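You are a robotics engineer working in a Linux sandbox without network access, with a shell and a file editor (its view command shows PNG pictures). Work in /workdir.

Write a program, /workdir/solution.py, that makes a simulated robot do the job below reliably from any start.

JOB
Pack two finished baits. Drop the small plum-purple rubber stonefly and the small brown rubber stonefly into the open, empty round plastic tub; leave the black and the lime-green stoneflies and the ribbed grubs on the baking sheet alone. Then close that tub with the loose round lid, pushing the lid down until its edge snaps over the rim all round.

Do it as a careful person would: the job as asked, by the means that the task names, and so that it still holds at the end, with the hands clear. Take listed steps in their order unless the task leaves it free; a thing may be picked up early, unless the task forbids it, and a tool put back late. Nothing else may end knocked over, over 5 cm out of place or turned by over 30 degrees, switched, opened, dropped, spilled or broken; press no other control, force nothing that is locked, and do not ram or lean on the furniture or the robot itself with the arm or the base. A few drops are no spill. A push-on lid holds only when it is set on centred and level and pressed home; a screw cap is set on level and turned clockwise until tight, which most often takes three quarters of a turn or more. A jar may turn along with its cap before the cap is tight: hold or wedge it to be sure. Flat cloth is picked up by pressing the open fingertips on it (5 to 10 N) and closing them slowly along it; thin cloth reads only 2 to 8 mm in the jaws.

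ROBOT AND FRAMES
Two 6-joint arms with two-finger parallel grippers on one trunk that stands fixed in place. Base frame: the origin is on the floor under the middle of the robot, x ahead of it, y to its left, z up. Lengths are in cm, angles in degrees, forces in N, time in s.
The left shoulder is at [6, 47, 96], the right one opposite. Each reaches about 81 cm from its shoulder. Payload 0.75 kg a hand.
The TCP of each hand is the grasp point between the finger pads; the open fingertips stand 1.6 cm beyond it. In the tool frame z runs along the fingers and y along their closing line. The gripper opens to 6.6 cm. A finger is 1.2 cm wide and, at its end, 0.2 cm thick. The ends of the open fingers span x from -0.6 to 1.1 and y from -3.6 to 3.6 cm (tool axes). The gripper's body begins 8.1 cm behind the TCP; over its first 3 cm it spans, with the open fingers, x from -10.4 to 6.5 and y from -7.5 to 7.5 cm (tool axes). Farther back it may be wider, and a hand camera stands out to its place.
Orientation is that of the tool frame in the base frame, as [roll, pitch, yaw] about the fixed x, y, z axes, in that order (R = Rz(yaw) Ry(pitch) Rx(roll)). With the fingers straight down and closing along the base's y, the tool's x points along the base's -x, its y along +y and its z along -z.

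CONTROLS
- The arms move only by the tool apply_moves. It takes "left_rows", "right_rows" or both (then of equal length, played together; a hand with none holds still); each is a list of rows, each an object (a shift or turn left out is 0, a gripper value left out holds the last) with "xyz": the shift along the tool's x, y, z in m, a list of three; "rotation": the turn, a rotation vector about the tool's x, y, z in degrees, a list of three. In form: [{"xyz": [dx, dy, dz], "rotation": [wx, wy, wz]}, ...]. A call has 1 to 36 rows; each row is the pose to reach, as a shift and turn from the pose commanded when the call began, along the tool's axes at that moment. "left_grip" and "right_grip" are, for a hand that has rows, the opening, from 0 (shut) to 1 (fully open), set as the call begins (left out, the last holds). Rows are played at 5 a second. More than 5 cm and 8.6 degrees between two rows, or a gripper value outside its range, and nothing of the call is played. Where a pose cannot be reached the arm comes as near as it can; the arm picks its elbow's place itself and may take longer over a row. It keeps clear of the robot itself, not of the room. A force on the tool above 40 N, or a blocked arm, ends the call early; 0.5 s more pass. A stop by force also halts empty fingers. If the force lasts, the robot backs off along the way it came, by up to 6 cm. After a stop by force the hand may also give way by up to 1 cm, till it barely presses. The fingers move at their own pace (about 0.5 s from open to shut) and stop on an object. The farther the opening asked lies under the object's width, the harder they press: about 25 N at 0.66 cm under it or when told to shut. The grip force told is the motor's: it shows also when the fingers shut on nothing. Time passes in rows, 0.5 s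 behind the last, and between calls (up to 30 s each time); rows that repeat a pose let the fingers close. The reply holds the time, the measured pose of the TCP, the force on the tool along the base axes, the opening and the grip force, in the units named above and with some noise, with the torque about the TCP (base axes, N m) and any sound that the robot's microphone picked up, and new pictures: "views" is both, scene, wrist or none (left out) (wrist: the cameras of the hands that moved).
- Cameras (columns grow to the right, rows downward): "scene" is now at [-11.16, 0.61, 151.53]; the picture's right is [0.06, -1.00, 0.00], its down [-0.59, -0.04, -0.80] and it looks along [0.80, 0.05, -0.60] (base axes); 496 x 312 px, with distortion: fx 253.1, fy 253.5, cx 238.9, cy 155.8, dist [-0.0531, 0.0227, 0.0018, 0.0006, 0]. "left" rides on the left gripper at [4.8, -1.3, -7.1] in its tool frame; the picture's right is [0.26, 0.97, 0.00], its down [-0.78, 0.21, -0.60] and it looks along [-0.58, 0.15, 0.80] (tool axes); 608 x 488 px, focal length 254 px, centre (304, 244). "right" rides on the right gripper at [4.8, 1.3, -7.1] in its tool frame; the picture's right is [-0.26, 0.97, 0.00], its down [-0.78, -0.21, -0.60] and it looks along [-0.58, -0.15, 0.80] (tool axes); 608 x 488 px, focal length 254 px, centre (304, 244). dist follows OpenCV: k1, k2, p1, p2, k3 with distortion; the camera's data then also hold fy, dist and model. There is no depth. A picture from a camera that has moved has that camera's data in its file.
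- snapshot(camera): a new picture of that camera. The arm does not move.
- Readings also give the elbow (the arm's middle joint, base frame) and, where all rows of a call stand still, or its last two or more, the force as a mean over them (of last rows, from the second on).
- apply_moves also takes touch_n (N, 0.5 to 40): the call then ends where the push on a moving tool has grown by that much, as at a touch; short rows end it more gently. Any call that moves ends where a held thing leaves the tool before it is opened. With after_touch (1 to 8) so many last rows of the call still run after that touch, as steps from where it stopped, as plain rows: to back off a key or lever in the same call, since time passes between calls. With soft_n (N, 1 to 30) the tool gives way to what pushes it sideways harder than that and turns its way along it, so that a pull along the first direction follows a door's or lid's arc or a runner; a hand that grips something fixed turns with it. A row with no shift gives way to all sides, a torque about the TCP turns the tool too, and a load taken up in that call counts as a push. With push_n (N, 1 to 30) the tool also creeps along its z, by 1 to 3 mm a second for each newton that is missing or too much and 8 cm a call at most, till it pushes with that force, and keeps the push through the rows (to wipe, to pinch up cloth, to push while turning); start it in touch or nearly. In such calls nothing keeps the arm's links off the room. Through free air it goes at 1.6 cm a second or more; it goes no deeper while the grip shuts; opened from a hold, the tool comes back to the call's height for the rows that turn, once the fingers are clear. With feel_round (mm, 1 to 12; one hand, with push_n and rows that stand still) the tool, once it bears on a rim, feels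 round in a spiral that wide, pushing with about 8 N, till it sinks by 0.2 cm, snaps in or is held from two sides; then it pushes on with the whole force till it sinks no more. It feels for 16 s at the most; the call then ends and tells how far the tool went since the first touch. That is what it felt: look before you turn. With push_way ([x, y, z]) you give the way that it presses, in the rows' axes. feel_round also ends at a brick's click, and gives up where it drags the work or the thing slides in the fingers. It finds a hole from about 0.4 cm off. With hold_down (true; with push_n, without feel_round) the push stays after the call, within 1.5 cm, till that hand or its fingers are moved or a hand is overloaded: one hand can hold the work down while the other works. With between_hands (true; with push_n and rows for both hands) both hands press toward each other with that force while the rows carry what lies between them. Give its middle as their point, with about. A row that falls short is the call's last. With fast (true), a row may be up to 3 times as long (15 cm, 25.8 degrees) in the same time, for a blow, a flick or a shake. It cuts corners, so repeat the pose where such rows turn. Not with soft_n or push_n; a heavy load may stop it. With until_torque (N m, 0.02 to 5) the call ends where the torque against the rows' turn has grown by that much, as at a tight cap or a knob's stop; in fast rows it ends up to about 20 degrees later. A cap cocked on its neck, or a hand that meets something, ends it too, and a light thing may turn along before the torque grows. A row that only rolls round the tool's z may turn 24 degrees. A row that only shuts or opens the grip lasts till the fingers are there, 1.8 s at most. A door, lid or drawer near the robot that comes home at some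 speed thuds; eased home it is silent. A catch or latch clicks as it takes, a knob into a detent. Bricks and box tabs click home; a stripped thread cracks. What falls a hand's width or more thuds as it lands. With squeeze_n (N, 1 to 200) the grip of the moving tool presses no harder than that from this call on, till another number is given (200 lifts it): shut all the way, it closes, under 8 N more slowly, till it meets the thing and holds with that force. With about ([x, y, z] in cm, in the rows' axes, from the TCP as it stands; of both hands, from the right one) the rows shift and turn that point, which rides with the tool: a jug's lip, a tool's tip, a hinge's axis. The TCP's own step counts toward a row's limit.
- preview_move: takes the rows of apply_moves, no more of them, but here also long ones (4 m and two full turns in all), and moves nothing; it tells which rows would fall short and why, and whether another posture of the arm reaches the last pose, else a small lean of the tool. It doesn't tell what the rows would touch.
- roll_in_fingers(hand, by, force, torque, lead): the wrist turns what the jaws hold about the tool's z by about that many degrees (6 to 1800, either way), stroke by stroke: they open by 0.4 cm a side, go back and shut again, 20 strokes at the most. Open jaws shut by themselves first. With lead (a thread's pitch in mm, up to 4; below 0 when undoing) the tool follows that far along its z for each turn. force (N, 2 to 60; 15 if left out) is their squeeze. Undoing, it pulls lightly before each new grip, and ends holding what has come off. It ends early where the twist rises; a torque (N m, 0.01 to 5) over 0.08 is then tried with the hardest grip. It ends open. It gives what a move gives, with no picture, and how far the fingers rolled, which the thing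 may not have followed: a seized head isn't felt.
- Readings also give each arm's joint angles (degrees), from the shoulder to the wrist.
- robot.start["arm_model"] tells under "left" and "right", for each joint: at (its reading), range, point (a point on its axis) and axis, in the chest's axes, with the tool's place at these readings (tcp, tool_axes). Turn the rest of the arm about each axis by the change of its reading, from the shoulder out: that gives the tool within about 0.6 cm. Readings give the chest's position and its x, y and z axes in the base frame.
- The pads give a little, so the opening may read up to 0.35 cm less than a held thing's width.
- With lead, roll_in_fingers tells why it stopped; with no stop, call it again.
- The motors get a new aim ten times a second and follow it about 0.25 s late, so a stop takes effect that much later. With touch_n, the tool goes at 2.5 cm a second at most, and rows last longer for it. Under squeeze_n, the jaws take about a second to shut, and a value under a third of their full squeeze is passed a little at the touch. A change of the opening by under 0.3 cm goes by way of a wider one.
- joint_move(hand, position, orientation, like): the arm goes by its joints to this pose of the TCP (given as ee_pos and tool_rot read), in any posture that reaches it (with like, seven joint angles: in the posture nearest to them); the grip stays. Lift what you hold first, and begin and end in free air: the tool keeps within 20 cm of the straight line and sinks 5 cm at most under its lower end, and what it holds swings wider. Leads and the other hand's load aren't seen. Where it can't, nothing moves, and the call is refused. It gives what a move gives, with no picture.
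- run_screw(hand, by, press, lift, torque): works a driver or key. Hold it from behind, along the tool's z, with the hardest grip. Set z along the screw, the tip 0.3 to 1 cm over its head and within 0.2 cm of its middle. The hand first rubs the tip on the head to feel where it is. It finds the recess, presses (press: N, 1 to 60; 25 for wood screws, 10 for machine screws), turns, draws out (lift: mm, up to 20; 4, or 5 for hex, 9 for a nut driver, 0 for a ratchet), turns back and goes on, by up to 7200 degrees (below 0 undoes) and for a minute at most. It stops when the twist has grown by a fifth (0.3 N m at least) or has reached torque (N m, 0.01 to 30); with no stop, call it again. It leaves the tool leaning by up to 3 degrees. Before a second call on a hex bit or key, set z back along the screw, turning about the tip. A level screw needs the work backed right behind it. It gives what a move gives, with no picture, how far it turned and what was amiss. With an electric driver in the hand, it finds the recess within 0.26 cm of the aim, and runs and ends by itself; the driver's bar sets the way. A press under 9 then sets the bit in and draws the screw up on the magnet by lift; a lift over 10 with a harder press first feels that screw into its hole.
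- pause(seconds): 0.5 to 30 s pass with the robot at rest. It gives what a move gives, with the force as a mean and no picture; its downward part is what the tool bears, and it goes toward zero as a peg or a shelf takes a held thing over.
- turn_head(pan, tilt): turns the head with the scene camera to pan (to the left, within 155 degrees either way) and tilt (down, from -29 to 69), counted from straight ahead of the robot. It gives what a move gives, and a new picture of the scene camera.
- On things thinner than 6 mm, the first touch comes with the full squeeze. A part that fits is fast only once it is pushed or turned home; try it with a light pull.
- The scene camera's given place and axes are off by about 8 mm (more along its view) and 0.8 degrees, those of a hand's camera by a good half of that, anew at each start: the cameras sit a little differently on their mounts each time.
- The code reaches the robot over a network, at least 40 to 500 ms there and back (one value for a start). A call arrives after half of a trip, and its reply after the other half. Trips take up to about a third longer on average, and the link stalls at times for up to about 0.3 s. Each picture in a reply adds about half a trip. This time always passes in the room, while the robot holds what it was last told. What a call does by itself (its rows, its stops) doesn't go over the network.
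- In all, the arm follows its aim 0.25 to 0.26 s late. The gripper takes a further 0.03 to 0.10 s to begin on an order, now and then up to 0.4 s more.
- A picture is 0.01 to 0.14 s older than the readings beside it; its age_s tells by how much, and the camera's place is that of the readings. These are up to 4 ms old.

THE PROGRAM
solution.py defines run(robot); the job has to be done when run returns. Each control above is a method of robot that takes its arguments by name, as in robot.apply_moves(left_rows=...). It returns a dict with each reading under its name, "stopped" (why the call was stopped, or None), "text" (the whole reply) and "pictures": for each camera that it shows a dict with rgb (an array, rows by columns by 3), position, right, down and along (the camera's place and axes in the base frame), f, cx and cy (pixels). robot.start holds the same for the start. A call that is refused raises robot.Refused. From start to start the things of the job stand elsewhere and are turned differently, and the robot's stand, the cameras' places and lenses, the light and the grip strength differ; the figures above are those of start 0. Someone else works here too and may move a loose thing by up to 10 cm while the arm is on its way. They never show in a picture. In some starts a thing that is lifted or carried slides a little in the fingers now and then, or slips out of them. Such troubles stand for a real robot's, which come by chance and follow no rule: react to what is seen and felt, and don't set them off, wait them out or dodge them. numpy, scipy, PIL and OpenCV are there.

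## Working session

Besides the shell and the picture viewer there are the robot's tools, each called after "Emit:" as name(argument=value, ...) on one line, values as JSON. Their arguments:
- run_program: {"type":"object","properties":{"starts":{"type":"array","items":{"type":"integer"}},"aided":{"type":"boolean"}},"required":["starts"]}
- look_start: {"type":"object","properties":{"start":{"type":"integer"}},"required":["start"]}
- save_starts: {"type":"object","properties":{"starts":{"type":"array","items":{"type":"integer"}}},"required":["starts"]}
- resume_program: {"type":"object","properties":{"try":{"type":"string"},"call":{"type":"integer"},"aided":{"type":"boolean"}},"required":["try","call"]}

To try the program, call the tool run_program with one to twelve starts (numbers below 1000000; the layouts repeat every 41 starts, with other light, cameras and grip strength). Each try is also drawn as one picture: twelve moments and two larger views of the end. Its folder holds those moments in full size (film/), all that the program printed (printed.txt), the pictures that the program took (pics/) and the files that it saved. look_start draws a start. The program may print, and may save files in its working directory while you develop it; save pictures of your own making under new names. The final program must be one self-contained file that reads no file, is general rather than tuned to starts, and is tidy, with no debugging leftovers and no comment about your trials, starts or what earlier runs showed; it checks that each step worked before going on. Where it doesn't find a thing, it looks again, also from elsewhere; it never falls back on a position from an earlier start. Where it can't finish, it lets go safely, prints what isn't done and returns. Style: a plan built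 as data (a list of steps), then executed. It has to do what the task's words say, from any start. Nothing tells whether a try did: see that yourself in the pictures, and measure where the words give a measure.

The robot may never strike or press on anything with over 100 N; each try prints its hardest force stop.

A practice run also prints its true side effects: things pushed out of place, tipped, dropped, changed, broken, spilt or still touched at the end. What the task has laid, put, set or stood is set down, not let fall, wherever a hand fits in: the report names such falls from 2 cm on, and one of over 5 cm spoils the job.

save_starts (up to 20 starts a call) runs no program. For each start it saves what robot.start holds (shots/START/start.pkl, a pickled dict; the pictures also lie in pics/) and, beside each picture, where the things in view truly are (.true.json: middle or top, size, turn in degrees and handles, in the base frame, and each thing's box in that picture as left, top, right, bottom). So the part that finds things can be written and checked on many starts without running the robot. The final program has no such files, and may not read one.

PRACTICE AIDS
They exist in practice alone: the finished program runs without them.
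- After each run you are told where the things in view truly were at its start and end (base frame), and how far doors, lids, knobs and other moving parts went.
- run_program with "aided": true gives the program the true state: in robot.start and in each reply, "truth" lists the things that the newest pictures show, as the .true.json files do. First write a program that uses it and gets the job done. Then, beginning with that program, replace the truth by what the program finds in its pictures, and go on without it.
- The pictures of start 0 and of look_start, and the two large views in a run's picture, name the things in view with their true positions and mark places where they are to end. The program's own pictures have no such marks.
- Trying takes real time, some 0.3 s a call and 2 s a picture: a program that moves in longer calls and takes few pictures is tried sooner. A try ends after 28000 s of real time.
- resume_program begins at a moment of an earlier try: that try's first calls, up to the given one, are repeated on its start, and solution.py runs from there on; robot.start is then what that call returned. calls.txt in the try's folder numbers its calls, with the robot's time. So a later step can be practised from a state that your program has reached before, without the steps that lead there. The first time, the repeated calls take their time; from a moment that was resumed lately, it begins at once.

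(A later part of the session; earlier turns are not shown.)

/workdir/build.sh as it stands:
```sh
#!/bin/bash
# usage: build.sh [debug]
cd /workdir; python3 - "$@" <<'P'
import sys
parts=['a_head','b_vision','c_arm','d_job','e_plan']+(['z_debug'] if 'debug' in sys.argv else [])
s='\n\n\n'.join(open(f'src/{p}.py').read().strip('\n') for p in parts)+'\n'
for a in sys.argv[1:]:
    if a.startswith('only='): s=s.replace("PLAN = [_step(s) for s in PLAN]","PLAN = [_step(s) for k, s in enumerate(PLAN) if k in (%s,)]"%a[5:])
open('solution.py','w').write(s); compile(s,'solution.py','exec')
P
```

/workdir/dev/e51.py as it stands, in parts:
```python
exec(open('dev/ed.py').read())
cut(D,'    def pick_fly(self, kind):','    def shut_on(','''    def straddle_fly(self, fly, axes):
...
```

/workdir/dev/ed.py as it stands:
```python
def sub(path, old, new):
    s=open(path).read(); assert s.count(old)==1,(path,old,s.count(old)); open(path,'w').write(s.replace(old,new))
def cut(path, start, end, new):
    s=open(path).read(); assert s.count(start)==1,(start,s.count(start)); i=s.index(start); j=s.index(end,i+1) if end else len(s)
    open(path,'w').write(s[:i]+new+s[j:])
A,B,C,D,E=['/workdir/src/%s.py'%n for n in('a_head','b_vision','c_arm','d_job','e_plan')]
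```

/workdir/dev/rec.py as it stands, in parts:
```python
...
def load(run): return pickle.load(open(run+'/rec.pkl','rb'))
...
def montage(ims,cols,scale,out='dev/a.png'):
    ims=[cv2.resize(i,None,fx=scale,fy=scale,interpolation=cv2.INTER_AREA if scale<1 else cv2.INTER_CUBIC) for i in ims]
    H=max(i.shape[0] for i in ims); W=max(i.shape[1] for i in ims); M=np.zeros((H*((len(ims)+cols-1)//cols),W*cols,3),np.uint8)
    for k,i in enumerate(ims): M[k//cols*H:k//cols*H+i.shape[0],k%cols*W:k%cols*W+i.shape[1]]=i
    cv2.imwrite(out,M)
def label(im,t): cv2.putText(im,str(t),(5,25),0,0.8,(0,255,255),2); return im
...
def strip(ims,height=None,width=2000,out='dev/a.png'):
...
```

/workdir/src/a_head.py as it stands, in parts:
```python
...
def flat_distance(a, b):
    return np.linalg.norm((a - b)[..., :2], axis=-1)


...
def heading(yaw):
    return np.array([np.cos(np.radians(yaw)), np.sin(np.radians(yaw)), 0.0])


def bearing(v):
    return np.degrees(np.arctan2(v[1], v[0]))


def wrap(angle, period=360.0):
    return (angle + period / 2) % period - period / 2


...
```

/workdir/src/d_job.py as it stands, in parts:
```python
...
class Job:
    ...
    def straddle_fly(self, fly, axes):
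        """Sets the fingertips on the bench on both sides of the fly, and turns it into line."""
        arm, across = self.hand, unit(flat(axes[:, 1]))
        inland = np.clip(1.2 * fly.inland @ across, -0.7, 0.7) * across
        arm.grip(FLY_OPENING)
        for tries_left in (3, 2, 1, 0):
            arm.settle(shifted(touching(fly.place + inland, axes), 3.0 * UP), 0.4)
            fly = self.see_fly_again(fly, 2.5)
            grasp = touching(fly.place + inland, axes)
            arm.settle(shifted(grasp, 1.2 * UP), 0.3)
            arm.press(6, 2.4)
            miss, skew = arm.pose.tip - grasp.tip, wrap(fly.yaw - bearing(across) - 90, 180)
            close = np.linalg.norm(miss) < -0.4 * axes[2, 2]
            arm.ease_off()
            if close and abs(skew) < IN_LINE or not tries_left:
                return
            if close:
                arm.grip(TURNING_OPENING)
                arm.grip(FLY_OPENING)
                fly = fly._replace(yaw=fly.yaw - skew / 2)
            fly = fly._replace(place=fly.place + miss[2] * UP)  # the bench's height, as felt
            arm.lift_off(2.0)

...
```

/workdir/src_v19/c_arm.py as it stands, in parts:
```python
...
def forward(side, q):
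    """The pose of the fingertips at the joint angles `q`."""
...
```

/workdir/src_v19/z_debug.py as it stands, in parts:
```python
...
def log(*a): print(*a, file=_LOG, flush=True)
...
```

```bash
cd /workdir; tail -n 40 runs/080*/out.txt | grep -v "^== pick"
```

```text
==> runs/080_start257/out.txt <==
plum turning ok op0.65 lean 35 inhand [-1.1  0.1  0.4] skew 2
brown turning brown stonefly is no longer where it was
plum plain ok op0.71 lean 35 inhand [-0.3 -0.   0.4] skew 0
brown plain ok op0.59 lean 35 inhand [ 0.1 -0.1  0.1] skew 3
plum turning ok op0.67 lean 35 inhand [-0.7  0.1  0.1] skew 3
brown turning ok op0.59 lean 35 inhand [-0.1  0.6 -0.3] skew 1
plum plain ok op0.61 lean 35 inhand [-0.3  0.1 -0. ] skew 1
brown plain  jaws did not shut on the brown stonefly
plum turning ok op0.69 lean 20 inhand [-0.8  0.2 -0. ] skew 2
brown turning brown stonefly is no longer where it was
plum plain ok op0.66 lean 20 inhand [ 0.1  0.2 -0. ] skew 2
brown plain ok op0.65 lean 20 inhand [ 0.5  0.1 -0.2] skew 1

==> runs/080_start260/out.txt <==
plum turning ok op0.68 lean 35 inhand [-0.7 -0.1  0.7] skew -1
brown turning ok op0.70 lean 35 inhand [ 0.3 -0.1 -0.1] skew -2
plum plain ok op0.63 lean 35 inhand [-0.1  0.2 -0.1] skew 1
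brown plain ok op0.69 lean 35 inhand [-0.4  0.2  0.3] skew -3
plum turning  plum stonefly is no longer where it was
brown turning brown stonefly is no longer where it was
plum plain ok op0.65 lean 35 inhand [-0.6  0.2  0.4] skew -0
brown plain e commanded pose is now the measured one
plum turning ok op0.67 lean 20 inhand [-0.6  0.1  0.1] skew 0
brown turning ok op0.66 lean 20 inhand [-0.3  0.   0. ] skew -1
plum plain ok op0.64 lean 20 inhand [-0.2  0.2  0. ] skew -0
brown plain ok op0.69 lean 20 inhand [-0.6  0.2  0.2] skew -0

==> runs/080_start265/out.txt <==
plum turning  plum stonefly is no longer where it was
brown turning ok op0.71 lean 35 inhand [0.2 0.4 0.1] skew -0
plum plain ok op0.68 lean 35 inhand [ 0.2  0.5 -0.2] skew 1
brown plain ok op0.68 lean 35 inhand [ 0.1 -0.4  0.7] skew -14
plum turning ok op0.62 lean 35 inhand [ 1.3 -0.1 -0.2] skew -2
brown turning ok op0.70 lean 35 inhand [ 0.6  0.4 -0. ] skew -1
plum plain ok op0.60 lean 35 inhand [-0.4  0.5  0.6] skew -1
brown plain  jaws did not shut on the brown stonefly
plum turning  plum stonefly is no longer where it was
brown turning brown stonefly is no longer where it was
plum plain ok op0.61 lean 20 inhand [ 0.4  0.7 -0.2] skew 0
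brown plain ok op0.70 lean 20 inhand [0.9 0.1 0. ] skew 1
```

```bash
cd /workdir; cat > dev/t_turn.py <<'EOF'
import sys,glob,re; sys.path.insert(0,'dev'); from rec import *
for run in sorted(glob.glob('runs/'+sys.argv[1]+'*')):
    T={}; ev=None; show=0
    for l in open(run+'/log.txt'):
        if 'snapshot' in l:
            N={m[1]:(np.array(eval(m[2])),int(m[3])) for m in re.finditer(r'(pl|br)\[([^\]]*)\] y(-?\d+)',l)}
            if ev:
                k,ax,n,op=ev; ev=None; show=2
                if k in N: print('\n',run[-3:],n,k,'op',op,'skew %.0f -> %.0f'%tuple(wrap(x[k][1]-bearing(ax[:,1])-90,180) for x in(T,N)),'moved fwd %.1f side %.1f'%((N[k][0]-T[k][0])@heading(bearing(ax[:,1])-90),(N[k][0]-T[k][0])@ax[:,1]),'yaw',N[k][1]%180,end='')
                else: print('\n',run[-3:],n,k,'gone',end='')
            T.update(N)
        if show and 'find_flies' in l: print(' ',re.findall(r'(\w+) \[[^\]]*\] (y\d+ s[\d.]+)',l),end=''); show-=1
        if 'push_n' in l: show=0
        if 'TROUBLE' in l: print(' !!',l[10:90].strip(),end=''); show=0
        m=re.match(r"#(\d+) t\d+ ([lr]) r\d+ .*_grip': 0.1\d*\}.* tip \[([^\]]*)\] op ([\d.]+).* q \[([^\]]*)\]",l)
        if m:
            tip=np.array(m[3].split(),float); ev=(min(T,key=lambda k:flat_distance(T[k][0],tip)),forward({'l':'left','r':'right'}[m[2]],np.array(m[5].split(),float)).axes,m[1],m[4])
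print()
EOF
python3 dev/t_turn.py 080; python3 - <<'EOF'
import pickle
last=None
for r in pickle.load(open('/workdir/runs/080_start257/rec.pkl','rb')):
    for t in r['truth'] or []:
        if t['name']=='jug cap' and t['centre']!=last: last=t['centre']; print(r['n'],last)
EOF
```

```text
 257 20 pl op 0.89 skew -47 -> -6 moved fwd 2.5 side -0.3 yaw 13  [('find_flies', 'y10 s0.83')]
 257 86 br op 0.98 skew -45 -> 12 moved fwd -0.4 side -0.3 yaw 131  [('find_flies', 'y130 s0.76')]  [('find_flies', 'y130 s0.77')]
 257 184 pl op 1.07 skew -50 -> -24 moved fwd 0.5 side -0.3 yaw 176  [('find_flies', 'y0 s0.89')]
 257 222 br op 0.94 skew -47 -> 5 moved fwd 1.3 side -0.5 yaw 144  [('find_flies', 'y140 s0.79')]
 257 331 pl op 0.9 skew -51 -> -2 moved fwd 0.3 side 0.1 yaw 18  [('find_flies', 'y20 s0.86')]
 257 367 br op 1.02 skew -50 -> 0 moved fwd 0.5 side -0.3 yaw 140  [('find_flies', 'y140 s0.90')]  [('find_flies', 'y140 s0.92')]
 260 18 pl op 0.95 skew 49 -> -1 moved fwd -0.1 side -0.6 yaw 129  [('find_flies', 'y130 s0.81')]
 260 53 br op 1.15 skew -55 -> -3 moved fwd 0.5 side 0.0 yaw 107  [('find_flies', 'y110 s0.77')]
 260 138 pl op 1.03 skew 50 -> -14 moved fwd 0.6 side -0.5 yaw 116  [('find_flies', 'y120 s0.78')]  [('find_flies', 'y120 s0.81')]
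 260 161 br op 0.86 skew 51 -> -10 moved fwd 0.3 side -0.0 yaw 100  [('find_flies', 'y100 s0.79')]  [('find_flies', 'y100 s0.80')]
 260 240 pl op 0.92 skew 49 -> 1 moved fwd 0.2 side 0.0 yaw 111  [('find_flies', 'y110 s0.86')]
 260 275 br op 1.05 skew 47 -> 7 moved fwd -1.0 side 0.1 yaw 107  [('find_flies', 'y110 s0.86')]
 265 40 br op 0.92 skew -54 -> -1 moved fwd 0.7 side -1.0 yaw 168  [('find_flies', 'y160 s0.89')]
 265 163 pl op 0.96 skew 42 -> 2 moved fwd 0.0 side 0.1 yaw 122  [('find_flies', 'y130 s0.82')]
 265 210 br op 0.98 skew -53 -> -20 moved fwd 2.0 side -2.5 yaw 139  [('find_flies', 'y140 s0.84')]
 265 329 pl op 0.98 skew 49 -> -12 moved fwd 0.2 side 0.2 yaw 108  [('find_flies', 'y110 s0.89')]  [('find_flies', 'y110 s0.91')]
 265 360 br op 1.03 skew 53 -> -3 moved fwd -0.0 side 0.3 yaw 67  [('find_flies', 'y60 s0.90')]  [('find_flies', 'y60 s0.93')]
7 [61.9, 17.0, 101.2]
57 [62.0, 17.1, 101.2]
117 [62.2, 17.0, 101.2]
191 [62.3, 17.0, 101.2]
202 [62.4, 17.1, 101.2]
298 [62.5, 17.1, 101.2]
347 [62.7, 17.2, 101.2]
396 [62.7, 17.1, 101.2]
```

```bash
cd /workdir; cat > dev/e52.py <<'EOF'
exec(open('dev/ed.py').read())
sub(D,'fly._replace(yaw=fly.yaw - skew / 2)','fly._replace(yaw=fly.yaw - 0.9 * skew)')
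EOF
python3 dev/e52.py; grep -B16 -A6 "TROUBLE.*stopped" runs/080_start260/log.txt | grep -v "   err" | sed -e 's/  */ /g' | cut -c1-230
```

```text
(no output)
```

```bash
cd /workdir; grep -B16 -A8 "stopped in" runs/080_start260/log.txt | grep -v "   err" | sed -e 's/  */ /g' | cut -c1-250
```

```text
 find_flies ['brown [31.2 24.2] y100 s0.86'] 0.1s
#214 t395 l r4 tip [31.53 24.11 95.42] op 3.01 q [-48. -20. 135. 20. 32. -32.]
#215 t398 l r13 {'push_n': 6} tip [31.67 23.99 94.53] op 2.93 [-6.4, 3.3, 12.3] q [-48. -19. 137. 22. 29. -35.]
#216 t399 l r2 tip [31.67 24. 94.53] op 2.97 q [-48. -19. 137. 22. 29. -35.]
#217 t401 l r3 tip [31.4 24.35 94.93] op 3.02 q [-48. -19. 135. 19. 34. -31.]
#218 t402 l r2 tip [31.44 24.29 96.54] op 3.02 q [-48. -20. 133. 18. 37. -30.]
#219 t403 l jm tip [31.4 24.31 96.58] op 3.02 q [-48. -20. 133. 17. 37. -29.]
#220 t405 l r4 tip [31.6 23.95 97.7 ] op 3.02 q [-48. -21. 132. 18. 37. -30.]
#221 snapshot left pl[38.8, 30.0, 94.3] y159 tub[34.3, 11.1, 97.0] t0 br[31.7, 24.5, 94.3] y-80 lid[42.0, -5.0, 94.6] t0
 find_flies ['brown [31. 24.2] y100 s0.87'] 0.1s
#222 t407 l r4 tip [31.28 23.95 95.68] op 3.02 q [-49. -20. 135. 20. 33. -32.]
#223 t411 l r13 {'push_n': 6} tip [31.35 23.79 94.53] op 2.94 [-7.8, 5.6, 18.8] q [-49. -19. 137. 22. 29. -35.]
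#224 t412 l r2 tip [31.33 23.82 94.54] op 2.97 q [-49. -19. 137. 22. 29. -35.]
#225 t414 l r2 {'left_grip': 0.0} tip [31.22 23.72 94.61] op 0.0 q [-49. -19. 137. 22. 30. -35.] stopped in row 1 (left hand): the force on the tool passed its limit at 40 N (the readings are from after the stop); the commanded pose is now the measur
#226 t416 l r7 tip [27.85 25.9 99.43] op 0.0 q [-53. -31. 135. 19. 44. -33.]
#227 t417 l jm tip [27.82 25.88 99.45] op 0.0 q [-53. -31. 135. 18. 44. -32.]
#228 t419 l r6 tip [ 27.84 25.99 111.17] op 0.0 q [-53. -31. 113. 14. 68. -25.]
#229 t422 l r9 tip [ 38.08 29.82 105.13] op 0.0 q [-28. 1. 87. -0. 91. 0.]
#230 t425 l r2 {'left_grip': 1.0} tip [ 38.08 29.83 105.12] op 6.59 q [-28. 1. 87. -0. 91. 0.]
#231 snapshot left pl[38.8, 30.0, 94.3] y159 tub[34.3, 11.1, 97.0] t0 br[32.3, 23.3, 94.3] y-33 lid[42.0, -5.0, 94.6] t0
 find_flies ['brown [32.6 23.1] y150 s0.93', 'plum [38.5 29.9] y160 s0.91'] 0.5s
```

```bash
cd /workdir; ./build.sh && python3 dev/lint.py && ./build.sh debug
```

```text
1521 lines
```

Emit:
run_program(starts=[264,305,294,460,267,268,271,272,273,274], aided=true)

```text
start 264: the program ran to its end; ended at 367 s after 173 calls; force stops 0; side effects: none; picture: runs/081_start264/film.png
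truly, at the start (base frame, cm): plum stonefly middle [40.5, 6.9, 94.3], turned 12.0 degrees; bait tub middle [38.0, -2.4, 97.0], turned 41.0 degrees; brown stonefly middle [52.7, 14.8, 94.3], turned 41.0 degrees; tool drawer middle [48.6, -47.4, 83.5], slid to 0.0 (shut 0.0, open 30.0); tub lid middle [47.0, -20.0, 94.6], turned -90.0 degrees
truly, at the end (base frame, cm): plum stonefly middle [37.3, -3.1, 94.7], turned -58.0 degrees; bait tub middle [37.5, -2.3, 97.0], turned 44.0 degrees; brown stonefly middle [38.7, -3.0, 94.7], turned 124.0 degrees; tool drawer middle [48.6, -47.4, 83.5], slid to 0.0 (shut 0.0, open 30.0)
truly, parts that move: tool drawer slides from 0 (shut) to 300 (open) mm: 0 at the start, 0 to 0 on the way, 0 at the end; hook drawer slides from 0 (shut) to 300 (open) mm: 0 at the start, 0 to 0 on the way, 0 at the end
pick up the brown stonefly: the brown stonefly is no longer where it was
done

start 305: the program ran to its end; ended at 264 s after 151 calls; force stops 0; side effects: none; picture: runs/081_start305/film.png
truly, at the start (base frame, cm): plum stonefly middle [40.5, 6.9, 94.3], turned 12.0 degrees; bait tub middle [38.0, -2.4, 97.0], turned 41.0 degrees; tool drawer middle [48.6, -47.4, 83.5], slid to 0.0 (shut 0.0, open 30.0); tub lid middle [47.0, -20.0, 94.6], turned -90.0 degrees
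truly, at the end (base frame, cm): plum stonefly middle [38.0, -4.1, 94.7], turned 121.0 degrees; bait tub middle [37.7, -2.5, 97.0], turned 42.0 degrees; brown stonefly middle [36.6, -3.3, 94.7], turned -57.0 degrees; tool drawer middle [48.6, -47.4, 83.5], slid to 0.0 (shut 0.0, open 30.0)
truly, parts that move: tool drawer slides from 0 (shut) to 300 (open) mm: 0 at the start, 0 to 0 on the way, 0 at the end; hook drawer slides from 0 (shut) to 300 (open) mm: 0 at the start, 0 to 0 on the way, 0 at the end
done

start 294: the program ran to its end; ended at 251 s after 145 calls; force stops 0; side effects: none; picture: runs/081_start294/film.png
truly, at the start (base frame, cm): plum stonefly middle [44.5, 4.1, 94.3], turned -81.0 degrees; bait tub middle [45.3, -7.5, 97.0], turned -44.0 degrees; tub lid middle [52.0, -25.0, 94.6], turned -90.0 degrees; hook drawer middle [53.6, -9.6, 83.5], slid to 0.0 (shut 0.0, open 30.0)
truly, at the end (base frame, cm): plum stonefly middle [43.3, -7.6, 94.7], turned -62.0 degrees; bait tub middle [44.1, -7.7, 97.0], turned -44.0 degrees; brown stonefly middle [44.9, -8.7, 94.7], turned -54.0 degrees; tool drawer middle [53.6, -52.4, 83.5], slid to 0.0 (shut 0.0, open 30.0)
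truly, parts that move: hook drawer slides from 0 (shut) to 300 (open) mm: 0 at the start, 0 to 0 on the way, 0 at the end; tool drawer slides from 0 (shut) to 300 (open) mm: 0 at the start, 0 to 0 on the way, 0 at the end
done

start 460: the program ran to its end; ended at 255 s after 140 calls; force stops 0; side effects: none; picture: runs/081_start460/film.png
truly, at the start (base frame, cm): plum stonefly middle [52.5, 13.5, 94.3], turned -157.0 degrees; bait tub middle [41.6, 12.4, 97.0], turned 7.0 degrees; brown stonefly middle [32.0, 19.1, 94.3], turned 58.0 degrees; tool drawer middle [48.6, -37.4, 83.5], slid to 0.0 (shut 0.0, open 30.0); jug cap middle [66.9, 12.0, 101.2], turned -90.0 degrees; tub lid middle [47.0, -10.0, 94.6], turned -90.0 degrees; hook drawer middle [48.6, 5.4, 83.5], slid to 0.0 (shut 0.0, open 30.0)
truly, at the end (base frame, cm): bait tub middle [39.7, 12.9, 97.0], turned 8.0 degrees; tub lid middle [39.7, 12.9, 99.6], turned -69.0 degrees; tool drawer middle [48.6, -37.4, 83.5], slid to 0.0 (shut 0.0, open 30.0)
truly, parts that move: tool drawer slides from 0 (shut) to 300 (open) mm: 0 at the start, 0 to 0 on the way, 0 at the end; hook drawer slides from 0 (shut) to 300 (open) mm: 0 at the start, 0 to 0 on the way, 0 at the end
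done

start 267: the program ran to its end; ended at 285 s after 136 calls; force stops 0; side effects: none; picture: runs/081_start267/film.png
truly, at the start (base frame, cm): plum stonefly middle [44.9, -5.1, 94.3], turned -151.0 degrees; bait tub middle [36.3, -4.5, 97.0], turned -179.0 degrees; brown stonefly middle [32.0, 8.8, 94.3], turned 146.0 degrees; tub lid middle [42.0, -25.0, 94.6], turned -90.0 degrees; hook drawer middle [43.6, -9.6, 83.5], slid to 0.0 (shut 0.0, open 30.0); jug cap middle [61.9, -3.0, 101.2], turned -90.0 degrees; tub lid middle [62.9, -5.3, 99.9], turned -90.0 degrees; plastisol puck middle [62.9, -5.3, 96.7], turned -90.0 degrees; bait tub middle [62.9, -5.3, 97.4], turned -90.0 degrees; amber grub middle [65.3, -23.8, 94.9]
truly, at the end (base frame, cm): plum stonefly middle [38.2, -5.6, 94.7], turned 46.0 degrees; bait tub middle [36.0, -5.8, 97.0], turned -175.0 degrees; brown stonefly middle [37.1, -8.4, 95.2], turned 121.0 degrees; tool drawer middle [43.6, -52.4, 83.5], slid to 0.0 (shut 0.0, open 30.0); tub lid middle [36.0, -5.8, 99.6], turned -96.0 degrees
truly, parts that move: hook drawer slides from 0 (shut) to 300 (open) mm: 0 at the start, 0 to 0 on the way, 0 at the end; tool drawer slides from 0 (shut) to 300 (open) mm: 0 at the start, 0 to 0 on the way, 0 at the end
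done

start 268: the program ran to its end; ended at 269 s after 136 calls; force stops 0; side effects: none; picture: runs/081_start268/film.png
truly, at the start (base frame, cm): plum stonefly middle [49.3, 17.0, 94.3], turned -63.0 degrees; bait tub middle [32.9, 13.9, 97.0], turned -152.0 degrees; brown stonefly middle [35.6, 38.8, 94.3], turned -107.0 degrees; jug cap middle [61.9, 22.0, 101.2], turned -90.0 degrees; tool drawer middle [43.6, -27.4, 83.5], slid to 0.0 (shut 0.0, open 30.0); tub lid middle [62.9, 19.7, 99.9], turned -90.0 degrees; hook drawer middle [43.6, 15.4, 83.5], slid to 0.0 (shut 0.0, open 30.0); tub lid middle [42.0, 0.0, 94.6], turned -90.0 degrees; chartreuse colorant bottle middle [56.0, -77.0, 100.3], turned -90.0 degrees; plastisol puck middle [62.9, 19.7, 96.7], turned -90.0 degrees; bait tub middle [62.9, 19.7, 97.4], turned -90.0 degrees; spare measuring cup middle [42.0, -85.4, 99.8], turned 10.0 degrees
truly, at the end (base frame, cm): bait tub middle [32.1, 14.1, 97.0], turned -153.0 degrees; tub lid middle [32.1, 14.1, 99.6], turned -73.0 degrees; tool drawer middle [43.6, -27.4, 83.5], slid to 0.0 (shut 0.0, open 30.0); chartreuse colorant bottle middle [56.0, -77.0, 100.3], turned -90.0 degrees; jug cap middle [61.9, 22.0, 101.2], turned -90.0 degrees; spare measuring cup middle [42.0, -85.4, 99.8], turned 10.0 degrees
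truly, parts that move: tool drawer slides from 0 (shut) to 300 (open) mm: 0 at the start, 0 to 0 on the way, 0 at the end; hook drawer slides from 0 (shut) to 300 (open) mm: 0 at the start, 0 to 0 on the way, 0 at the end
done

start 271: the program ran to its end; ended at 244 s after 136 calls; force stops 0; side effects: none; picture: runs/081_start271/film.png
truly, at the start (base frame, cm): plum stonefly middle [36.2, 27.8, 94.3], turned -111.0 degrees; bait tub middle [35.7, 11.5, 97.0], turned -36.0 degrees; brown stonefly middle [29.6, 30.0, 94.3], turned -79.0 degrees; tool drawer middle [43.6, -32.4, 83.5], slid to 0.0 (shut 0.0, open 30.0); jug cap middle [61.9, 17.0, 101.2], turned -90.0 degrees; tub lid middle [62.9, 14.7, 99.9], turned -90.0 degrees; chartreuse bottle cap middle [56.0, -82.0, 108.0], turned -90.0 degrees; plastisol puck middle [62.9, 14.7, 96.7], turned -90.0 degrees; bait tub middle [62.9, 14.7, 97.4], turned -90.0 degrees
truly, at the end (base frame, cm): bait tub middle [34.1, 10.6, 97.0], turned -40.0 degrees; tool drawer middle [43.6, -32.4, 83.5], slid to 0.0 (shut 0.0, open 30.0); tub lid middle [34.1, 10.6, 99.6], turned -80.0 degrees; chartreuse bottle cap middle [56.0, -82.0, 108.0], turned -90.0 degrees
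truly, parts that move: tool drawer slides from 0 (shut) to 300 (open) mm: 0 at the start, 0 to 0 on the way, 0 at the end; hook drawer slides from 0 (shut) to 300 (open) mm: 0 at the start, 0 to 0 on the way, 0 at the end
done

start 272: the program ran to its end; ended at 269 s after 141 calls; force stops 0; side effects: none; picture: runs/081_start272/film.png
truly, at the start (base frame, cm): plum stonefly middle [51.2, 8.3, 94.3], turned 128.0 degrees; bait tub middle [40.3, -1.7, 97.0], turned -90.0 degrees; brown stonefly middle [46.2, 15.4, 94.3], turned -10.0 degrees; tub lid middle [47.0, -20.0, 94.6], turned -90.0 degrees; hook drawer middle [48.6, -4.6, 83.5], slid to 0.0 (shut 0.0, open 30.0)
truly, at the end (base frame, cm): plum stonefly middle [40.8, -3.2, 94.7], turned 124.0 degrees; bait tub middle [39.7, -1.4, 97.0], turned -89.0 degrees; brown stonefly middle [38.8, -1.3, 94.8], turned -68.0 degrees; tool drawer middle [48.6, -47.4, 83.5], slid to 0.0 (shut 0.0, open 30.0)
truly, parts that move: hook drawer slides from 0 (shut) to 300 (open) mm: 0 at the start, 0 to 0 on the way, 0 at the end; tool drawer slides from 0 (shut) to 300 (open) mm: 0 at the start, 0 to 0 on the way, 0 at the end
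done

start 273: the program ran to its end; ended at 295 s after 147 calls; force stops 0; side effects: none; picture: runs/081_start273/film.png
truly, at the start (base frame, cm): plum stonefly middle [40.5, 23.2, 94.3], turned 141.0 degrees; bait tub middle [36.7, 6.9, 97.0], turned 118.0 degrees; tool drawer middle [48.6, -37.4, 83.5], slid to 0.0 (shut 0.0, open 30.0); tub lid middle [47.0, -10.0, 94.6], turned -90.0 degrees; jug cap middle [66.9, 12.0, 101.2], turned -90.0 degrees; hook drawer middle [48.6, 5.4, 83.5], slid to 0.0 (shut 0.0, open 30.0); tub lid middle [67.9, 9.7, 99.9], turned -90.0 degrees; plastisol puck middle [67.9, 9.7, 96.7], turned -90.0 degrees; bait tub middle [67.9, 9.7, 97.4], turned -90.0 degrees
truly, at the end (base frame, cm): bait tub middle [36.4, 7.0, 97.0], turned 119.0 degrees; tool drawer middle [48.6, -37.4, 83.5], slid to 0.0 (shut 0.0, open 30.0); tub lid middle [36.4, 7.0, 99.6], turned -92.0 degrees
truly, parts that move: tool drawer slides from 0 (shut) to 300 (open) mm: 0 at the start, 0 to 0 on the way, 0 at the end; hook drawer slides from 0 (shut) to 300 (open) mm: 0 at the start, 0 to 0 on the way, 0 at the end
done

start 274: the program ran to its end; ended at 244 s after 133 calls; force stops 0; side effects: none; picture: runs/081_start274/film.png
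truly, at the start (base frame, cm): plum stonefly middle [48.7, 15.3, 94.3], turned -64.0 degrees; bait tub middle [35.9, -5.9, 97.0], turned 61.0 degrees; tub lid middle [42.0, -25.0, 94.6], turned -90.0 degrees; hook drawer middle [43.6, -9.6, 83.5], slid to 0.0 (shut 0.0, open 30.0); jug cap middle [61.9, -3.0, 101.2], turned -90.0 degrees; tub lid middle [62.9, -5.3, 99.9], turned -90.0 degrees; plastisol puck middle [62.9, -5.3, 96.7], turned -90.0 degrees; bait tub middle [62.9, -5.3, 97.4], turned -90.0 degrees; amber grub middle [65.3, -23.8, 94.9]
truly, at the end (base frame, cm): bait tub middle [35.2, -5.7, 97.0], turned 60.0 degrees; brown stonefly middle [35.8, -4.7, 94.7], turned 47.0 degrees; tool drawer middle [43.6, -52.4, 83.5], slid to 0.0 (shut 0.0, open 30.0); olive grub middle [66.6, -32.1, 94.9], turned -88.0 degrees
truly, parts that move: hook drawer slides from 0 (shut) to 300 (open) mm: 0 at the start, 0 to 0 on the way, 0 at the end; tool drawer slides from 0 (shut) to 300 (open) mm: 0 at the start, 0 to 0 on the way, 0 at the end
done
```

```bash
cd /workdir; python3 dev/sum.py runs/081*; python3 dev/t_grasp.py 081; python3 dev/t_turn.py 081
```

```text
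081_start264 t366 <pick up the br: the brown stonefly is no longer where it was> op0.7 0.0,0.0,2.7/0 m0.5 [-0.6 -0.4] stray [-0.1 0.4] SNAP P done
081_start267 t285 op0.8 0.0,0.0,2.7/0 m0.3 [-0.5 -0.1] stray [0.2 0.1] SNAP P done
081_start268 t269 op0.68 0.0,0.2,2.7/0 m1.4 [-0.1 -1.2] stray [-0.3 0.6] SNAP P done
081_start271 t244 op0.72 0.0,0.0,2.7/0 m1.6 [0.1 -1.4] stray [-1. 1.] SNAP P done
081_start272 t269 op0.73 -0.2,0.1,2.7/0 m0.8 [-0.6 0.1] stray [-0.6 0.1] P SNAP done
081_start273 t295 op0.75 0.0,0.0,2.7/0 m0.3 [-0.4 0. ] stray [-0.1 -0.4] SNAP P done
081_start274 t244 op0.74 0.0,0.0,2.7/0 m1.3 [-1.1 0.5] stray [-0.6 0.2] SNAP P done
081_start294 t251 op0.64 0.0,0.0,2.7/0 m1.2 [-0.7 0.2] stray [-0.9 -0.3] P SNAP done
081_start305 t264 op0.75 0.0,0.0,2.7/0 m0.2 [-0.3 -0.5] stray [0.2 0.2] SNAP P done
081_start460 t255 op0.64 -0.2,-0.2,2.7/0 m1.7 [-0.9 -0.2] stray [-0.6 0.3] SNAP P done
skew 0 10 | lean -40..-3 {} | lean -3..17 {'ok': 8} | lean 17..32 {'ok': 2} | lean 32..60 {}
skew 10 20 | lean -40..-3 {'ok': 1} | lean -3..17 {'ok': 1} | lean 17..32 {'ok': 3} | lean 32..60 {'ok': 3}
skew 20 30 | lean -40..-3 {'ok': 1} | lean -3..17 {} | lean 17..32 {'ok': 1} | lean 32..60 {}
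skew 30 40 | lean -40..-3 {} | lean -3..17 {} | lean 17..32 {} | lean 32..60 {}
skew 40 50 | lean -40..-3 {} | lean -3..17 {} | lean 17..32 {} | lean 32..60 {}
skew 50 90 | lean -40..-3 {} | lean -3..17 {} | lean 17..32 {} | lean 32..60 {}
081_start267 23 lean -11 skew 19 ok 0.64 side -0
081_start460 24 lean -16 skew 23 ok 0.68 side 1

 264 19 pl op 0.92 skew 43 -> -10 moved fwd 0.3 side 0.1 yaw 139  [('find_flies', 'y140 s0.79')] !! the brown stonefly is no longer where it was
 294 46 br op 0.91 skew 38 -> -14 moved fwd 0.3 side 0.0 yaw 175  [('find_flies', 'y0 s0.89')]
 305 27 pl op 1.12 skew -49 -> -4 moved fwd 0.5 side -0.2 yaw 57  [('find_flies', 'y60 s0.90')]
```

```bash
cd /workdir; cp -r src src_v20; ./build.sh && python3 dev/lint.py; cp solution.py dev/final_v20.py; grep -n "truth\|open(\|pickle\|print(\|^import\|^from\|imwrite\|TODO" solution.py; grep -n -i "#.*\(start\|trial\|run\b\|tried\)" solution.py; md5sum solution.py
```

```text
1521 lines
7:from collections import Counter, namedtuple
8:from itertools import product
10:import cv2
11:import numpy as np
12:from scipy.ndimage import gaussian_filter, gaussian_filter1d, map_coordinates
13:from scipy.spatial.transform import Rotation
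1500:        print(f"{name}: {trouble}")
1520:    print("not done: " + ", ".join(names[index:]) if index < len(PLAN) else "done")
5dbec12935edfe01c148b42066fad174  solution.py
```

Emit:
run_program(starts=[30,31,32,33,34,35,36,37,38,39,40])

```text
start 30: the program ran to its end; ended at 249 s after 141 calls; force stops 0; side effects: none; picture: runs/082_start30/film.png
truly, at the start (base frame, cm): bait tub middle [38.7, -6.9, 97.0], turned -102.0 degrees; brown stonefly middle [34.2, 14.8, 94.3], turned 101.0 degrees; tub lid middle [47.0, -20.0, 94.6], turned -90.0 degrees; hook drawer middle [48.6, -4.6, 83.5], slid to 0.0 (shut 0.0, open 30.0)
truly, at the end (base frame, cm): bait tub middle [37.2, -6.0, 97.0], turned -107.0 degrees; tool drawer middle [48.6, -47.4, 83.5], slid to 0.0 (shut 0.0, open 30.0)
truly, parts that move: hook drawer slides from 0 (shut) to 300 (open) mm: 0 at the start, 0 to 0 on the way, 0 at the end; tool drawer slides from 0 (shut) to 300 (open) mm: 0 at the start, 0 to 0 on the way, 0 at the end
done

start 31: the program ran to its end; ended at 306 s after 169 calls; force stops 0; side effects: none; picture: runs/082_start31/film.png
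truly, at the start (base frame, cm): plum stonefly middle [50.7, 20.5, 94.3], turned 36.0 degrees; bait tub middle [48.5, 1.2, 97.0], turned 2.0 degrees; brown stonefly middle [57.4, 13.5, 94.3], turned 26.0 degrees; tub lid middle [57.0, -20.0, 94.6], turned -90.0 degrees
truly, at the end (base frame, cm): bait tub middle [46.1, 1.1, 97.0], turned 10.0 degrees; tool drawer middle [58.6, -47.4, 83.5], slid to 0.0 (shut 0.0, open 30.0)
truly, parts that move: tool drawer slides from 0 (shut) to 300 (open) mm: 0 at the start, 0 to 0 on the way, 0 at the end; hook drawer slides from 0 (shut) to 300 (open) mm: 0 at the start, 0 to 0 on the way, 0 at the end
pick up the brown stonefly: the left arm was stopped: stopped in row 2 (left hand): the held thing left the tool; the commanded pose is now the measured one
done

start 32: the program ran to its end; ended at 272 s after 151 calls; force stops 0; side effects: none; picture: runs/082_start32/film.png
truly, at the start (base frame, cm): plum stonefly middle [39.1, 5.2, 94.3], turned -144.0 degrees; bait tub middle [42.0, -4.8, 97.0], turned -174.0 degrees; brown stonefly middle [49.3, 13.1, 94.3], turned -7.0 degrees; tool drawer middle [48.6, -47.4, 83.5], slid to 0.0 (shut 0.0, open 30.0); tub lid middle [47.0, -20.0, 94.6], turned -90.0 degrees
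truly, at the end (base frame, cm): bait tub middle [45.7, 2.3, 97.0], turned -173.0 degrees; tool drawer middle [48.6, -47.4, 83.5], slid to 0.0 (shut 0.0, open 30.0)
truly, parts that move: tool drawer slides from 0 (shut) to 300 (open) mm: 0 at the start, 0 to 0 on the way, 0 at the end; hook drawer slides from 0 (shut) to 300 (open) mm: 0 at the start, 0 to 0 on the way, 0 at the end
done

start 33: the program ran to its end; ended at 241 s after 132 calls; force stops 0; side effects: none; picture: runs/082_start33/film.png
truly, at the start (base frame, cm): plum stonefly middle [34.4, 27.0, 94.3], turned -75.0 degrees; bait tub middle [35.0, 11.7, 97.0], turned -158.0 degrees; brown stonefly middle [40.5, 22.3, 94.3], turned 179.0 degrees; tool drawer middle [43.6, -32.4, 83.5], slid to 0.0 (shut 0.0, open 30.0); jug cap middle [61.9, 17.0, 101.2], turned -90.0 degrees; tub lid middle [42.0, -5.0, 94.6], turned -90.0 degrees; tub lid middle [62.9, 14.7, 99.9], turned -90.0 degrees; hook drawer middle [43.6, 10.4, 83.5], slid to 0.0 (shut 0.0, open 30.0); plastisol puck middle [62.9, 14.7, 96.7], turned -90.0 degrees; bait tub middle [62.9, 14.7, 97.4], turned -90.0 degrees
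truly, at the end (base frame, cm): bait tub middle [34.0, 12.1, 97.0], turned -158.0 degrees; tub lid middle [34.0, 12.1, 99.6], turned -77.0 degrees; tool drawer middle [43.6, -32.4, 83.5], slid to 0.0 (shut 0.0, open 30.0)
truly, parts that move: tool drawer slides from 0 (shut) to 300 (open) mm: 0 at the start, 0 to 0 on the way, 0 at the end; hook drawer slides from 0 (shut) to 300 (open) mm: 0 at the start, 0 to 0 on the way, 0 at the end
done

start 34: the program ran to its end; ended at 289 s after 152 calls; force stops 0; side effects: none; picture: runs/082_start34/film.png
truly, at the start (base frame, cm): plum stonefly middle [58.8, -0.4, 94.3], turned -114.0 degrees; bait tub middle [41.4, -4.9, 97.0], turned 99.0 degrees; brown stonefly middle [49.5, 11.4, 94.3], turned 103.0 degrees; tub lid middle [52.0, -25.0, 94.6], turned -90.0 degrees; hook drawer middle [53.6, -9.6, 83.5], slid to 0.0 (shut 0.0, open 30.0)
truly, at the end (base frame, cm): plum stonefly middle [44.0, -10.5, 94.7], turned -137.0 degrees; bait tub middle [43.0, -12.4, 97.0], turned 101.0 degrees; brown stonefly middle [41.0, -9.4, 94.7], turned 29.0 degrees; tub lid middle [43.0, -12.4, 99.6], turned -78.0 degrees; tool drawer middle [53.6, -52.4, 83.5], slid to 0.0 (shut 0.0, open 30.0)
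truly, parts that move: hook drawer slides from 0 (shut) to 300 (open) mm: 0 at the start, 0 to 0 on the way, 0 at the end; tool drawer slides from 0 (shut) to 300 (open) mm: 0 at the start, 0 to 0 on the way, 0 at the end
done

start 35: the program ran to its end; ended at 277 s after 164 calls; force stops 0; side effects: none; picture: runs/082_start35/film.png
truly, at the start (base frame, cm): plum stonefly middle [43.3, 27.4, 94.3], turned -16.0 degrees; bait tub middle [48.1, 10.9, 97.0], turned -172.0 degrees; brown stonefly middle [34.9, 9.1, 94.3], turned 42.0 degrees; tool drawer middle [48.6, -37.4, 83.5], slid to 0.0 (shut 0.0, open 30.0); jug cap middle [66.9, 12.0, 101.2], turned -90.0 degrees; tub lid middle [47.0, -10.0, 94.6], turned -90.0 degrees; hook drawer middle [48.6, 5.4, 83.5], slid to 0.0 (shut 0.0, open 30.0); tub lid middle [67.9, 9.7, 99.9], turned -90.0 degrees; plastisol puck middle [67.9, 9.7, 96.7], turned -90.0 degrees; bait tub middle [67.9, 9.7, 97.4], turned -90.0 degrees
truly, at the end (base frame, cm): bait tub middle [46.5, 11.2, 97.0], turned -171.0 degrees; tool drawer middle [48.6, -37.4, 83.5], slid to 0.0 (shut 0.0, open 30.0); tub lid middle [46.5, 11.2, 99.6], turned -81.0 degrees
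truly, parts that move: tool drawer slides from 0 (shut) to 300 (open) mm: 0 at the start, 0 to 0 on the way, 0 at the end; hook drawer slides from 0 (shut) to 300 (open) mm: 0 at the start, 0 to 0 on the way, 0 at the end
pick up the brown stonefly: the brown stonefly is no longer where it was
done

start 36: the program ran to its end; ended at 249 s after 139 calls; force stops 0; side effects: none; picture: runs/082_start36/film.png
truly, at the start (base frame, cm): plum stonefly middle [45.0, 29.2, 94.3], turned 91.0 degrees; bait tub middle [41.5, 13.0, 97.0], turned -66.0 degrees; brown stonefly middle [36.3, 23.9, 94.3], turned -173.0 degrees; tool drawer middle [43.6, -32.4, 83.5], slid to 0.0 (shut 0.0, open 30.0); jug cap middle [61.9, 17.0, 101.2], turned -90.0 degrees; tub lid middle [62.9, 14.7, 99.9], turned -90.0 degrees; hook drawer middle [43.6, 10.4, 83.5], slid to 0.0 (shut 0.0, open 30.0); plastisol puck middle [62.9, 14.7, 96.7], turned -90.0 degrees; bait tub middle [62.9, 14.7, 97.4], turned -90.0 degrees; tub lid middle [42.0, -5.0, 94.6], turned -90.0 degrees; chartreuse bottle cap middle [56.0, -82.0, 108.0], turned -90.0 degrees
truly, at the end (base frame, cm): bait tub middle [40.0, 14.0, 97.0], turned -69.0 degrees; tub lid middle [40.0, 14.0, 99.6], turned -69.0 degrees; tool drawer middle [43.6, -32.4, 83.5], slid to 0.0 (shut 0.0, open 30.0); chartreuse bottle cap middle [56.0, -82.0, 108.0], turned -90.0 degrees
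truly, parts that move: tool drawer slides from 0 (shut) to 300 (open) mm: 0 at the start, 0 to 0 on the way, 0 at the end; hook drawer slides from 0 (shut) to 300 (open) mm: 0 at the start, 0 to 0 on the way, 0 at the end
done

start 37: the program ran to its end; ended at 269 s after 133 calls; force stops 0; side effects: none; picture: runs/082_start37/film.png
truly, at the start (base frame, cm): plum stonefly middle [49.3, 31.2, 94.3], turned 158.0 degrees; bait tub middle [44.1, 9.0, 97.0], turned -109.0 degrees; brown stonefly middle [41.6, 27.7, 94.3], turned 26.0 degrees; tool drawer middle [48.6, -37.4, 83.5], slid to 0.0 (shut 0.0, open 30.0); jug cap middle [66.9, 12.0, 101.2], turned -90.0 degrees; hook drawer middle [48.6, 5.4, 83.5], slid to 0.0 (shut 0.0, open 30.0); tub lid middle [47.0, -10.0, 94.6], turned -90.0 degrees
truly, at the end (base frame, cm): bait tub middle [42.7, 9.4, 97.0], turned -107.0 degrees; tool drawer middle [48.6, -37.4, 83.5], slid to 0.0 (shut 0.0, open 30.0); tub lid middle [42.7, 9.4, 99.6], turned -79.0 degrees
truly, parts that move: tool drawer slides from 0 (shut) to 300 (open) mm: 0 at the start, 0 to 0 on the way, 0 at the end; hook drawer slides from 0 (shut) to 300 (open) mm: 0 at the start, 0 to 0 on the way, 0 at the end
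done

start 38: the program ran to its end; ended at 288 s after 130 calls; force stops 0; side effects: none; picture: runs/082_start38/film.png
truly, at the start (base frame, cm): plum stonefly middle [48.9, 24.3, 94.3], turned 52.0 degrees; bait tub middle [48.1, 3.8, 97.0], turned 46.0 degrees; brown stonefly middle [53.8, 19.7, 94.3], turned 161.0 degrees; tool drawer middle [53.6, -42.4, 83.5], slid to 0.0 (shut 0.0, open 30.0); tub lid middle [52.0, -15.0, 94.6], turned -90.0 degrees
truly, at the end (base frame, cm): bait tub middle [47.8, 4.0, 97.0], turned 46.0 degrees; tool drawer middle [53.6, -42.4, 83.5], slid to 0.0 (shut 0.0, open 30.0)
truly, parts that move: tool drawer slides from 0 (shut) to 300 (open) mm: 0 at the start, 0 to 0 on the way, 0 at the end; hook drawer slides from 0 (shut) to 300 (open) mm: 0 at the start, 0 to 0 on the way, 0 at the end
done

start 39: the program ran to its end; ended at 262 s after 138 calls; force stops 0; side effects: none; picture: runs/082_start39/film.png
truly, at the start (base frame, cm): plum stonefly middle [48.9, -12.0, 94.3], turned -81.0 degrees; bait tub middle [37.7, -13.1, 97.0], turned 48.0 degrees; brown stonefly middle [41.9, 10.2, 94.3], turned -151.0 degrees; tub lid middle [47.0, -30.0, 94.6], turned -90.0 degrees; hook drawer middle [48.6, -14.6, 83.5], slid to 0.0 (shut 0.0, open 30.0); jug cap middle [66.9, -8.0, 101.2], turned -90.0 degrees; tub lid middle [67.9, -10.3, 99.9], turned -90.0 degrees
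truly, at the end (base frame, cm): plum stonefly middle [36.6, -12.9, 94.7], turned -128.0 degrees; bait tub middle [36.6, -13.5, 97.0], turned 51.0 degrees; brown stonefly middle [37.3, -15.2, 94.7], turned 116.0 degrees; tub lid middle [36.6, -13.5, 99.6], turned -67.0 degrees; tool drawer middle [48.6, -57.4, 83.5], slid to 0.0 (shut 0.0, open 30.0)
truly, parts that move: hook drawer slides from 0 (shut) to 300 (open) mm: 0 at the start, 0 to 0 on the way, 0 at the end; tool drawer slides from 0 (shut) to 300 (open) mm: 0 at the start, 0 to 0 on the way, 0 at the end
done

start 40: the program ran to its end; ended at 657 s after 275 calls; force stops 0; side effects: none; picture: runs/082_start40/film.png
truly, at the start (base frame, cm): plum stonefly middle [42.3, 33.0, 94.3], turned 56.0 degrees; bait tub middle [42.0, 13.9, 97.0], turned -1.0 degrees; brown stonefly middle [49.4, 23.4, 94.3], turned 62.0 degrees; jug cap middle [61.9, 17.0, 101.2], turned -90.0 degrees; tool drawer middle [43.6, -32.4, 83.5], slid to 0.0 (shut 0.0, open 30.0); tub lid middle [62.9, 14.7, 99.9], turned -90.0 degrees; plastisol puck middle [62.9, 14.7, 96.7], turned -90.0 degrees; bait tub middle [62.9, 14.7, 97.4], turned -90.0 degrees; hook drawer middle [43.6, 10.4, 83.5], slid to 0.0 (shut 0.0, open 30.0); tub lid middle [42.0, -5.0, 94.6], turned -90.0 degrees; chartreuse bottle cap middle [56.0, -82.0, 108.0], turned -90.0 degrees
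truly, at the end (base frame, cm): plum stonefly middle [41.9, 13.5, 94.7], turned -46.0 degrees; bait tub middle [42.0, 13.9, 97.0], turned -1.0 degrees; tool drawer middle [43.6, -32.4, 83.5], slid to 0.0 (shut 0.0, open 30.0); chartreuse bottle cap middle [56.0, -82.0, 108.0], turned -90.0 degrees
truly, parts that move: tool drawer slides from 0 (shut) to 300 (open) mm: 0 at the start, 0 to 0 on the way, 0 at the end; hook drawer slides from 0 (shut) to 300 (open) mm: 0 at the start, 0 to 0 on the way, 0 at the end
pick up the brown stonefly: the brown stonefly is no longer where it was
drop the brown stonefly: the left arm was stopped: stopped in row 4 (left hand): the held thing left the tool; the commanded pose is now the measured one
pick up the brown stonefly: the brown stonefly is no longer where it was
pick up the brown stonefly: the brown stonefly is not to be seen
pick up the brown stonefly: the brown stonefly is not to be seen
pick up the brown stonefly: the brown stonefly is not to be seen
pick up the brown stonefly: the brown stonefly is not to be seen
pick up the brown stonefly: the brown stonefly is not to be seen
not done: pick up the brown stonefly, drop the brown stonefly, slide the lid near the edge, slide the lid over the edge, pinch the lid, hook the lid on the tub, let the lid down, look at the lid, level the lid, keep the tub in its place, press the lid home
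```

View /workdir/runs/082_start40/film.png

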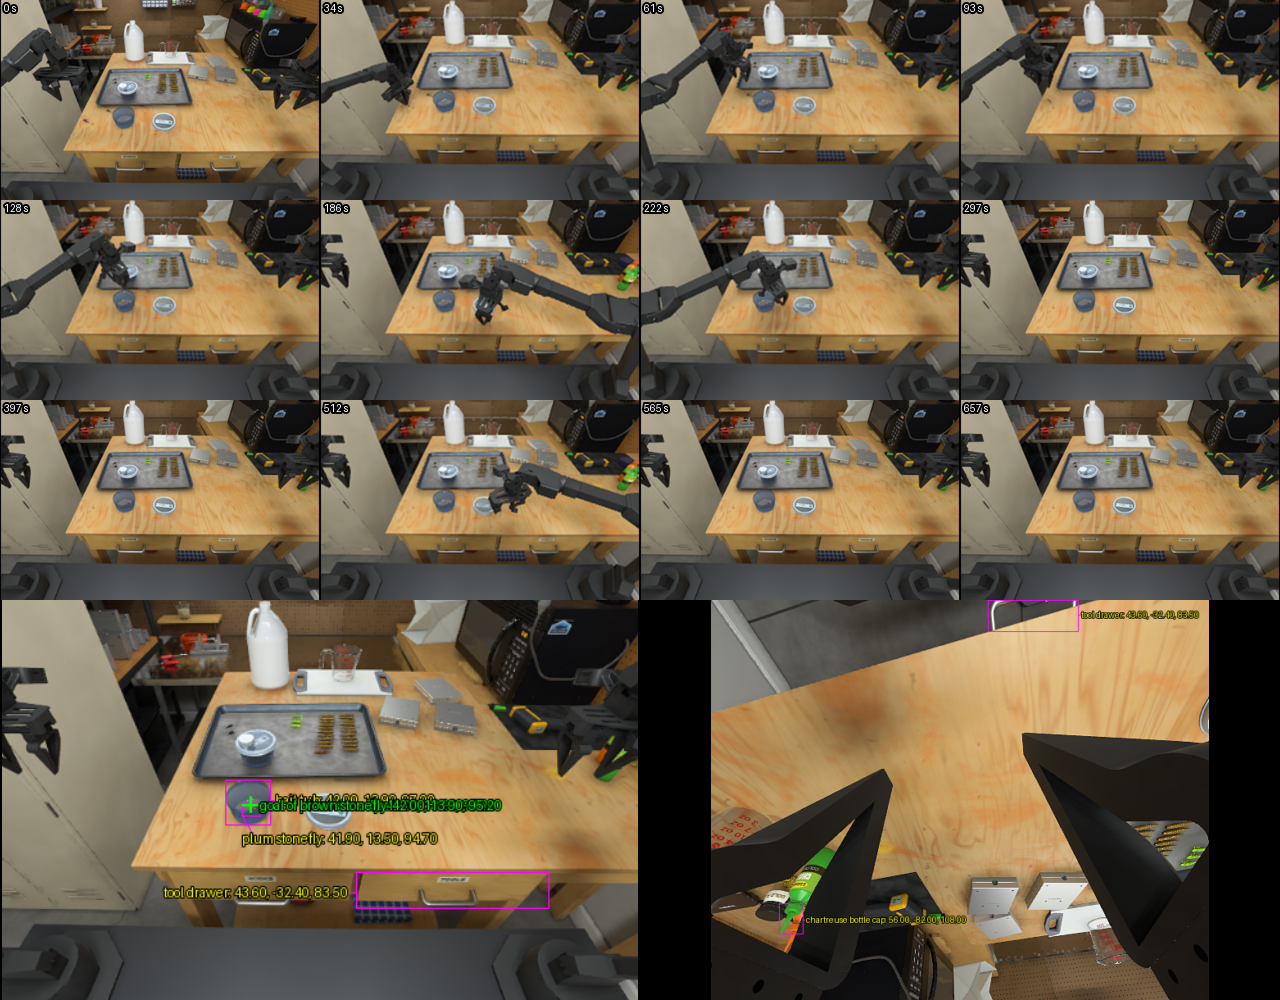

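```bash
cd /workdir; ls runs/082_start40/pics/*.png | sed 's/.*\///; s/.png//' | tr '\n' ' '; ls runs/082_start40/film
```

```text
000_left 000_right 000_scene 006_scene 009_left 011_left 014_left 017_left 030_left 040_left 042_left 045_left 049_left 051_left 058_scene 062_left 065_left 067_left 071_left 085_scene 089_left 091_left 093_left 096_left 100_right 104_left 106_left 110_right 114_left 118_right 122_left 124_left 130_scene 132_left 134_left 137_left 139_left 143_right 146_left 149_left 152_right 156_left 158_left 160_left 164_right 167_left 170_scene 172_left 174_left 178_right 181_left 185_right 188_left 191_right 195_left 198_right 200_right 204_left 207_right 209_right 212_scene 214_left 216_left 218_left 220_left 222_left 226_right 229_left 232_right 236_left 239_right 241_right 243_right 247_left 249_scene 251_left 253_left 255_left 257_left 259_left 263_right 266_left 269_right 273_left 275_left 277_left 280_right 282_right 284_scene 286_left 288_left 291_right 294_left 298_right 301_left 304_right 307_left 310_left 313_right 315_right 317_right 319_right 00_0s.png
01_34s.png
02_61s.png
03_93s.png
04_128s.png
05_186s.png
06_222s.png
07_297s.png
08_397s.png
09_512s.png
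10_565s.png
11_657s.png
```

```bash
cd /workdir; cat > dev/pm.py <<'EOF'
import sys,glob; sys.path.insert(0,'dev'); from rec import *
run,cols,scale=sys.argv[1],int(sys.argv[2]),float(sys.argv[3])
montage([label(cv2.imread(glob.glob('%s/pics/%03d_*.png'%(run,int(n)))[0]),n) for n in sys.argv[4:]],cols,scale)
EOF
python3 dev/pm.py runs/082_start40 4 0.78 71 89 91 93 96 106 122 124
```

```text
(no output)
```

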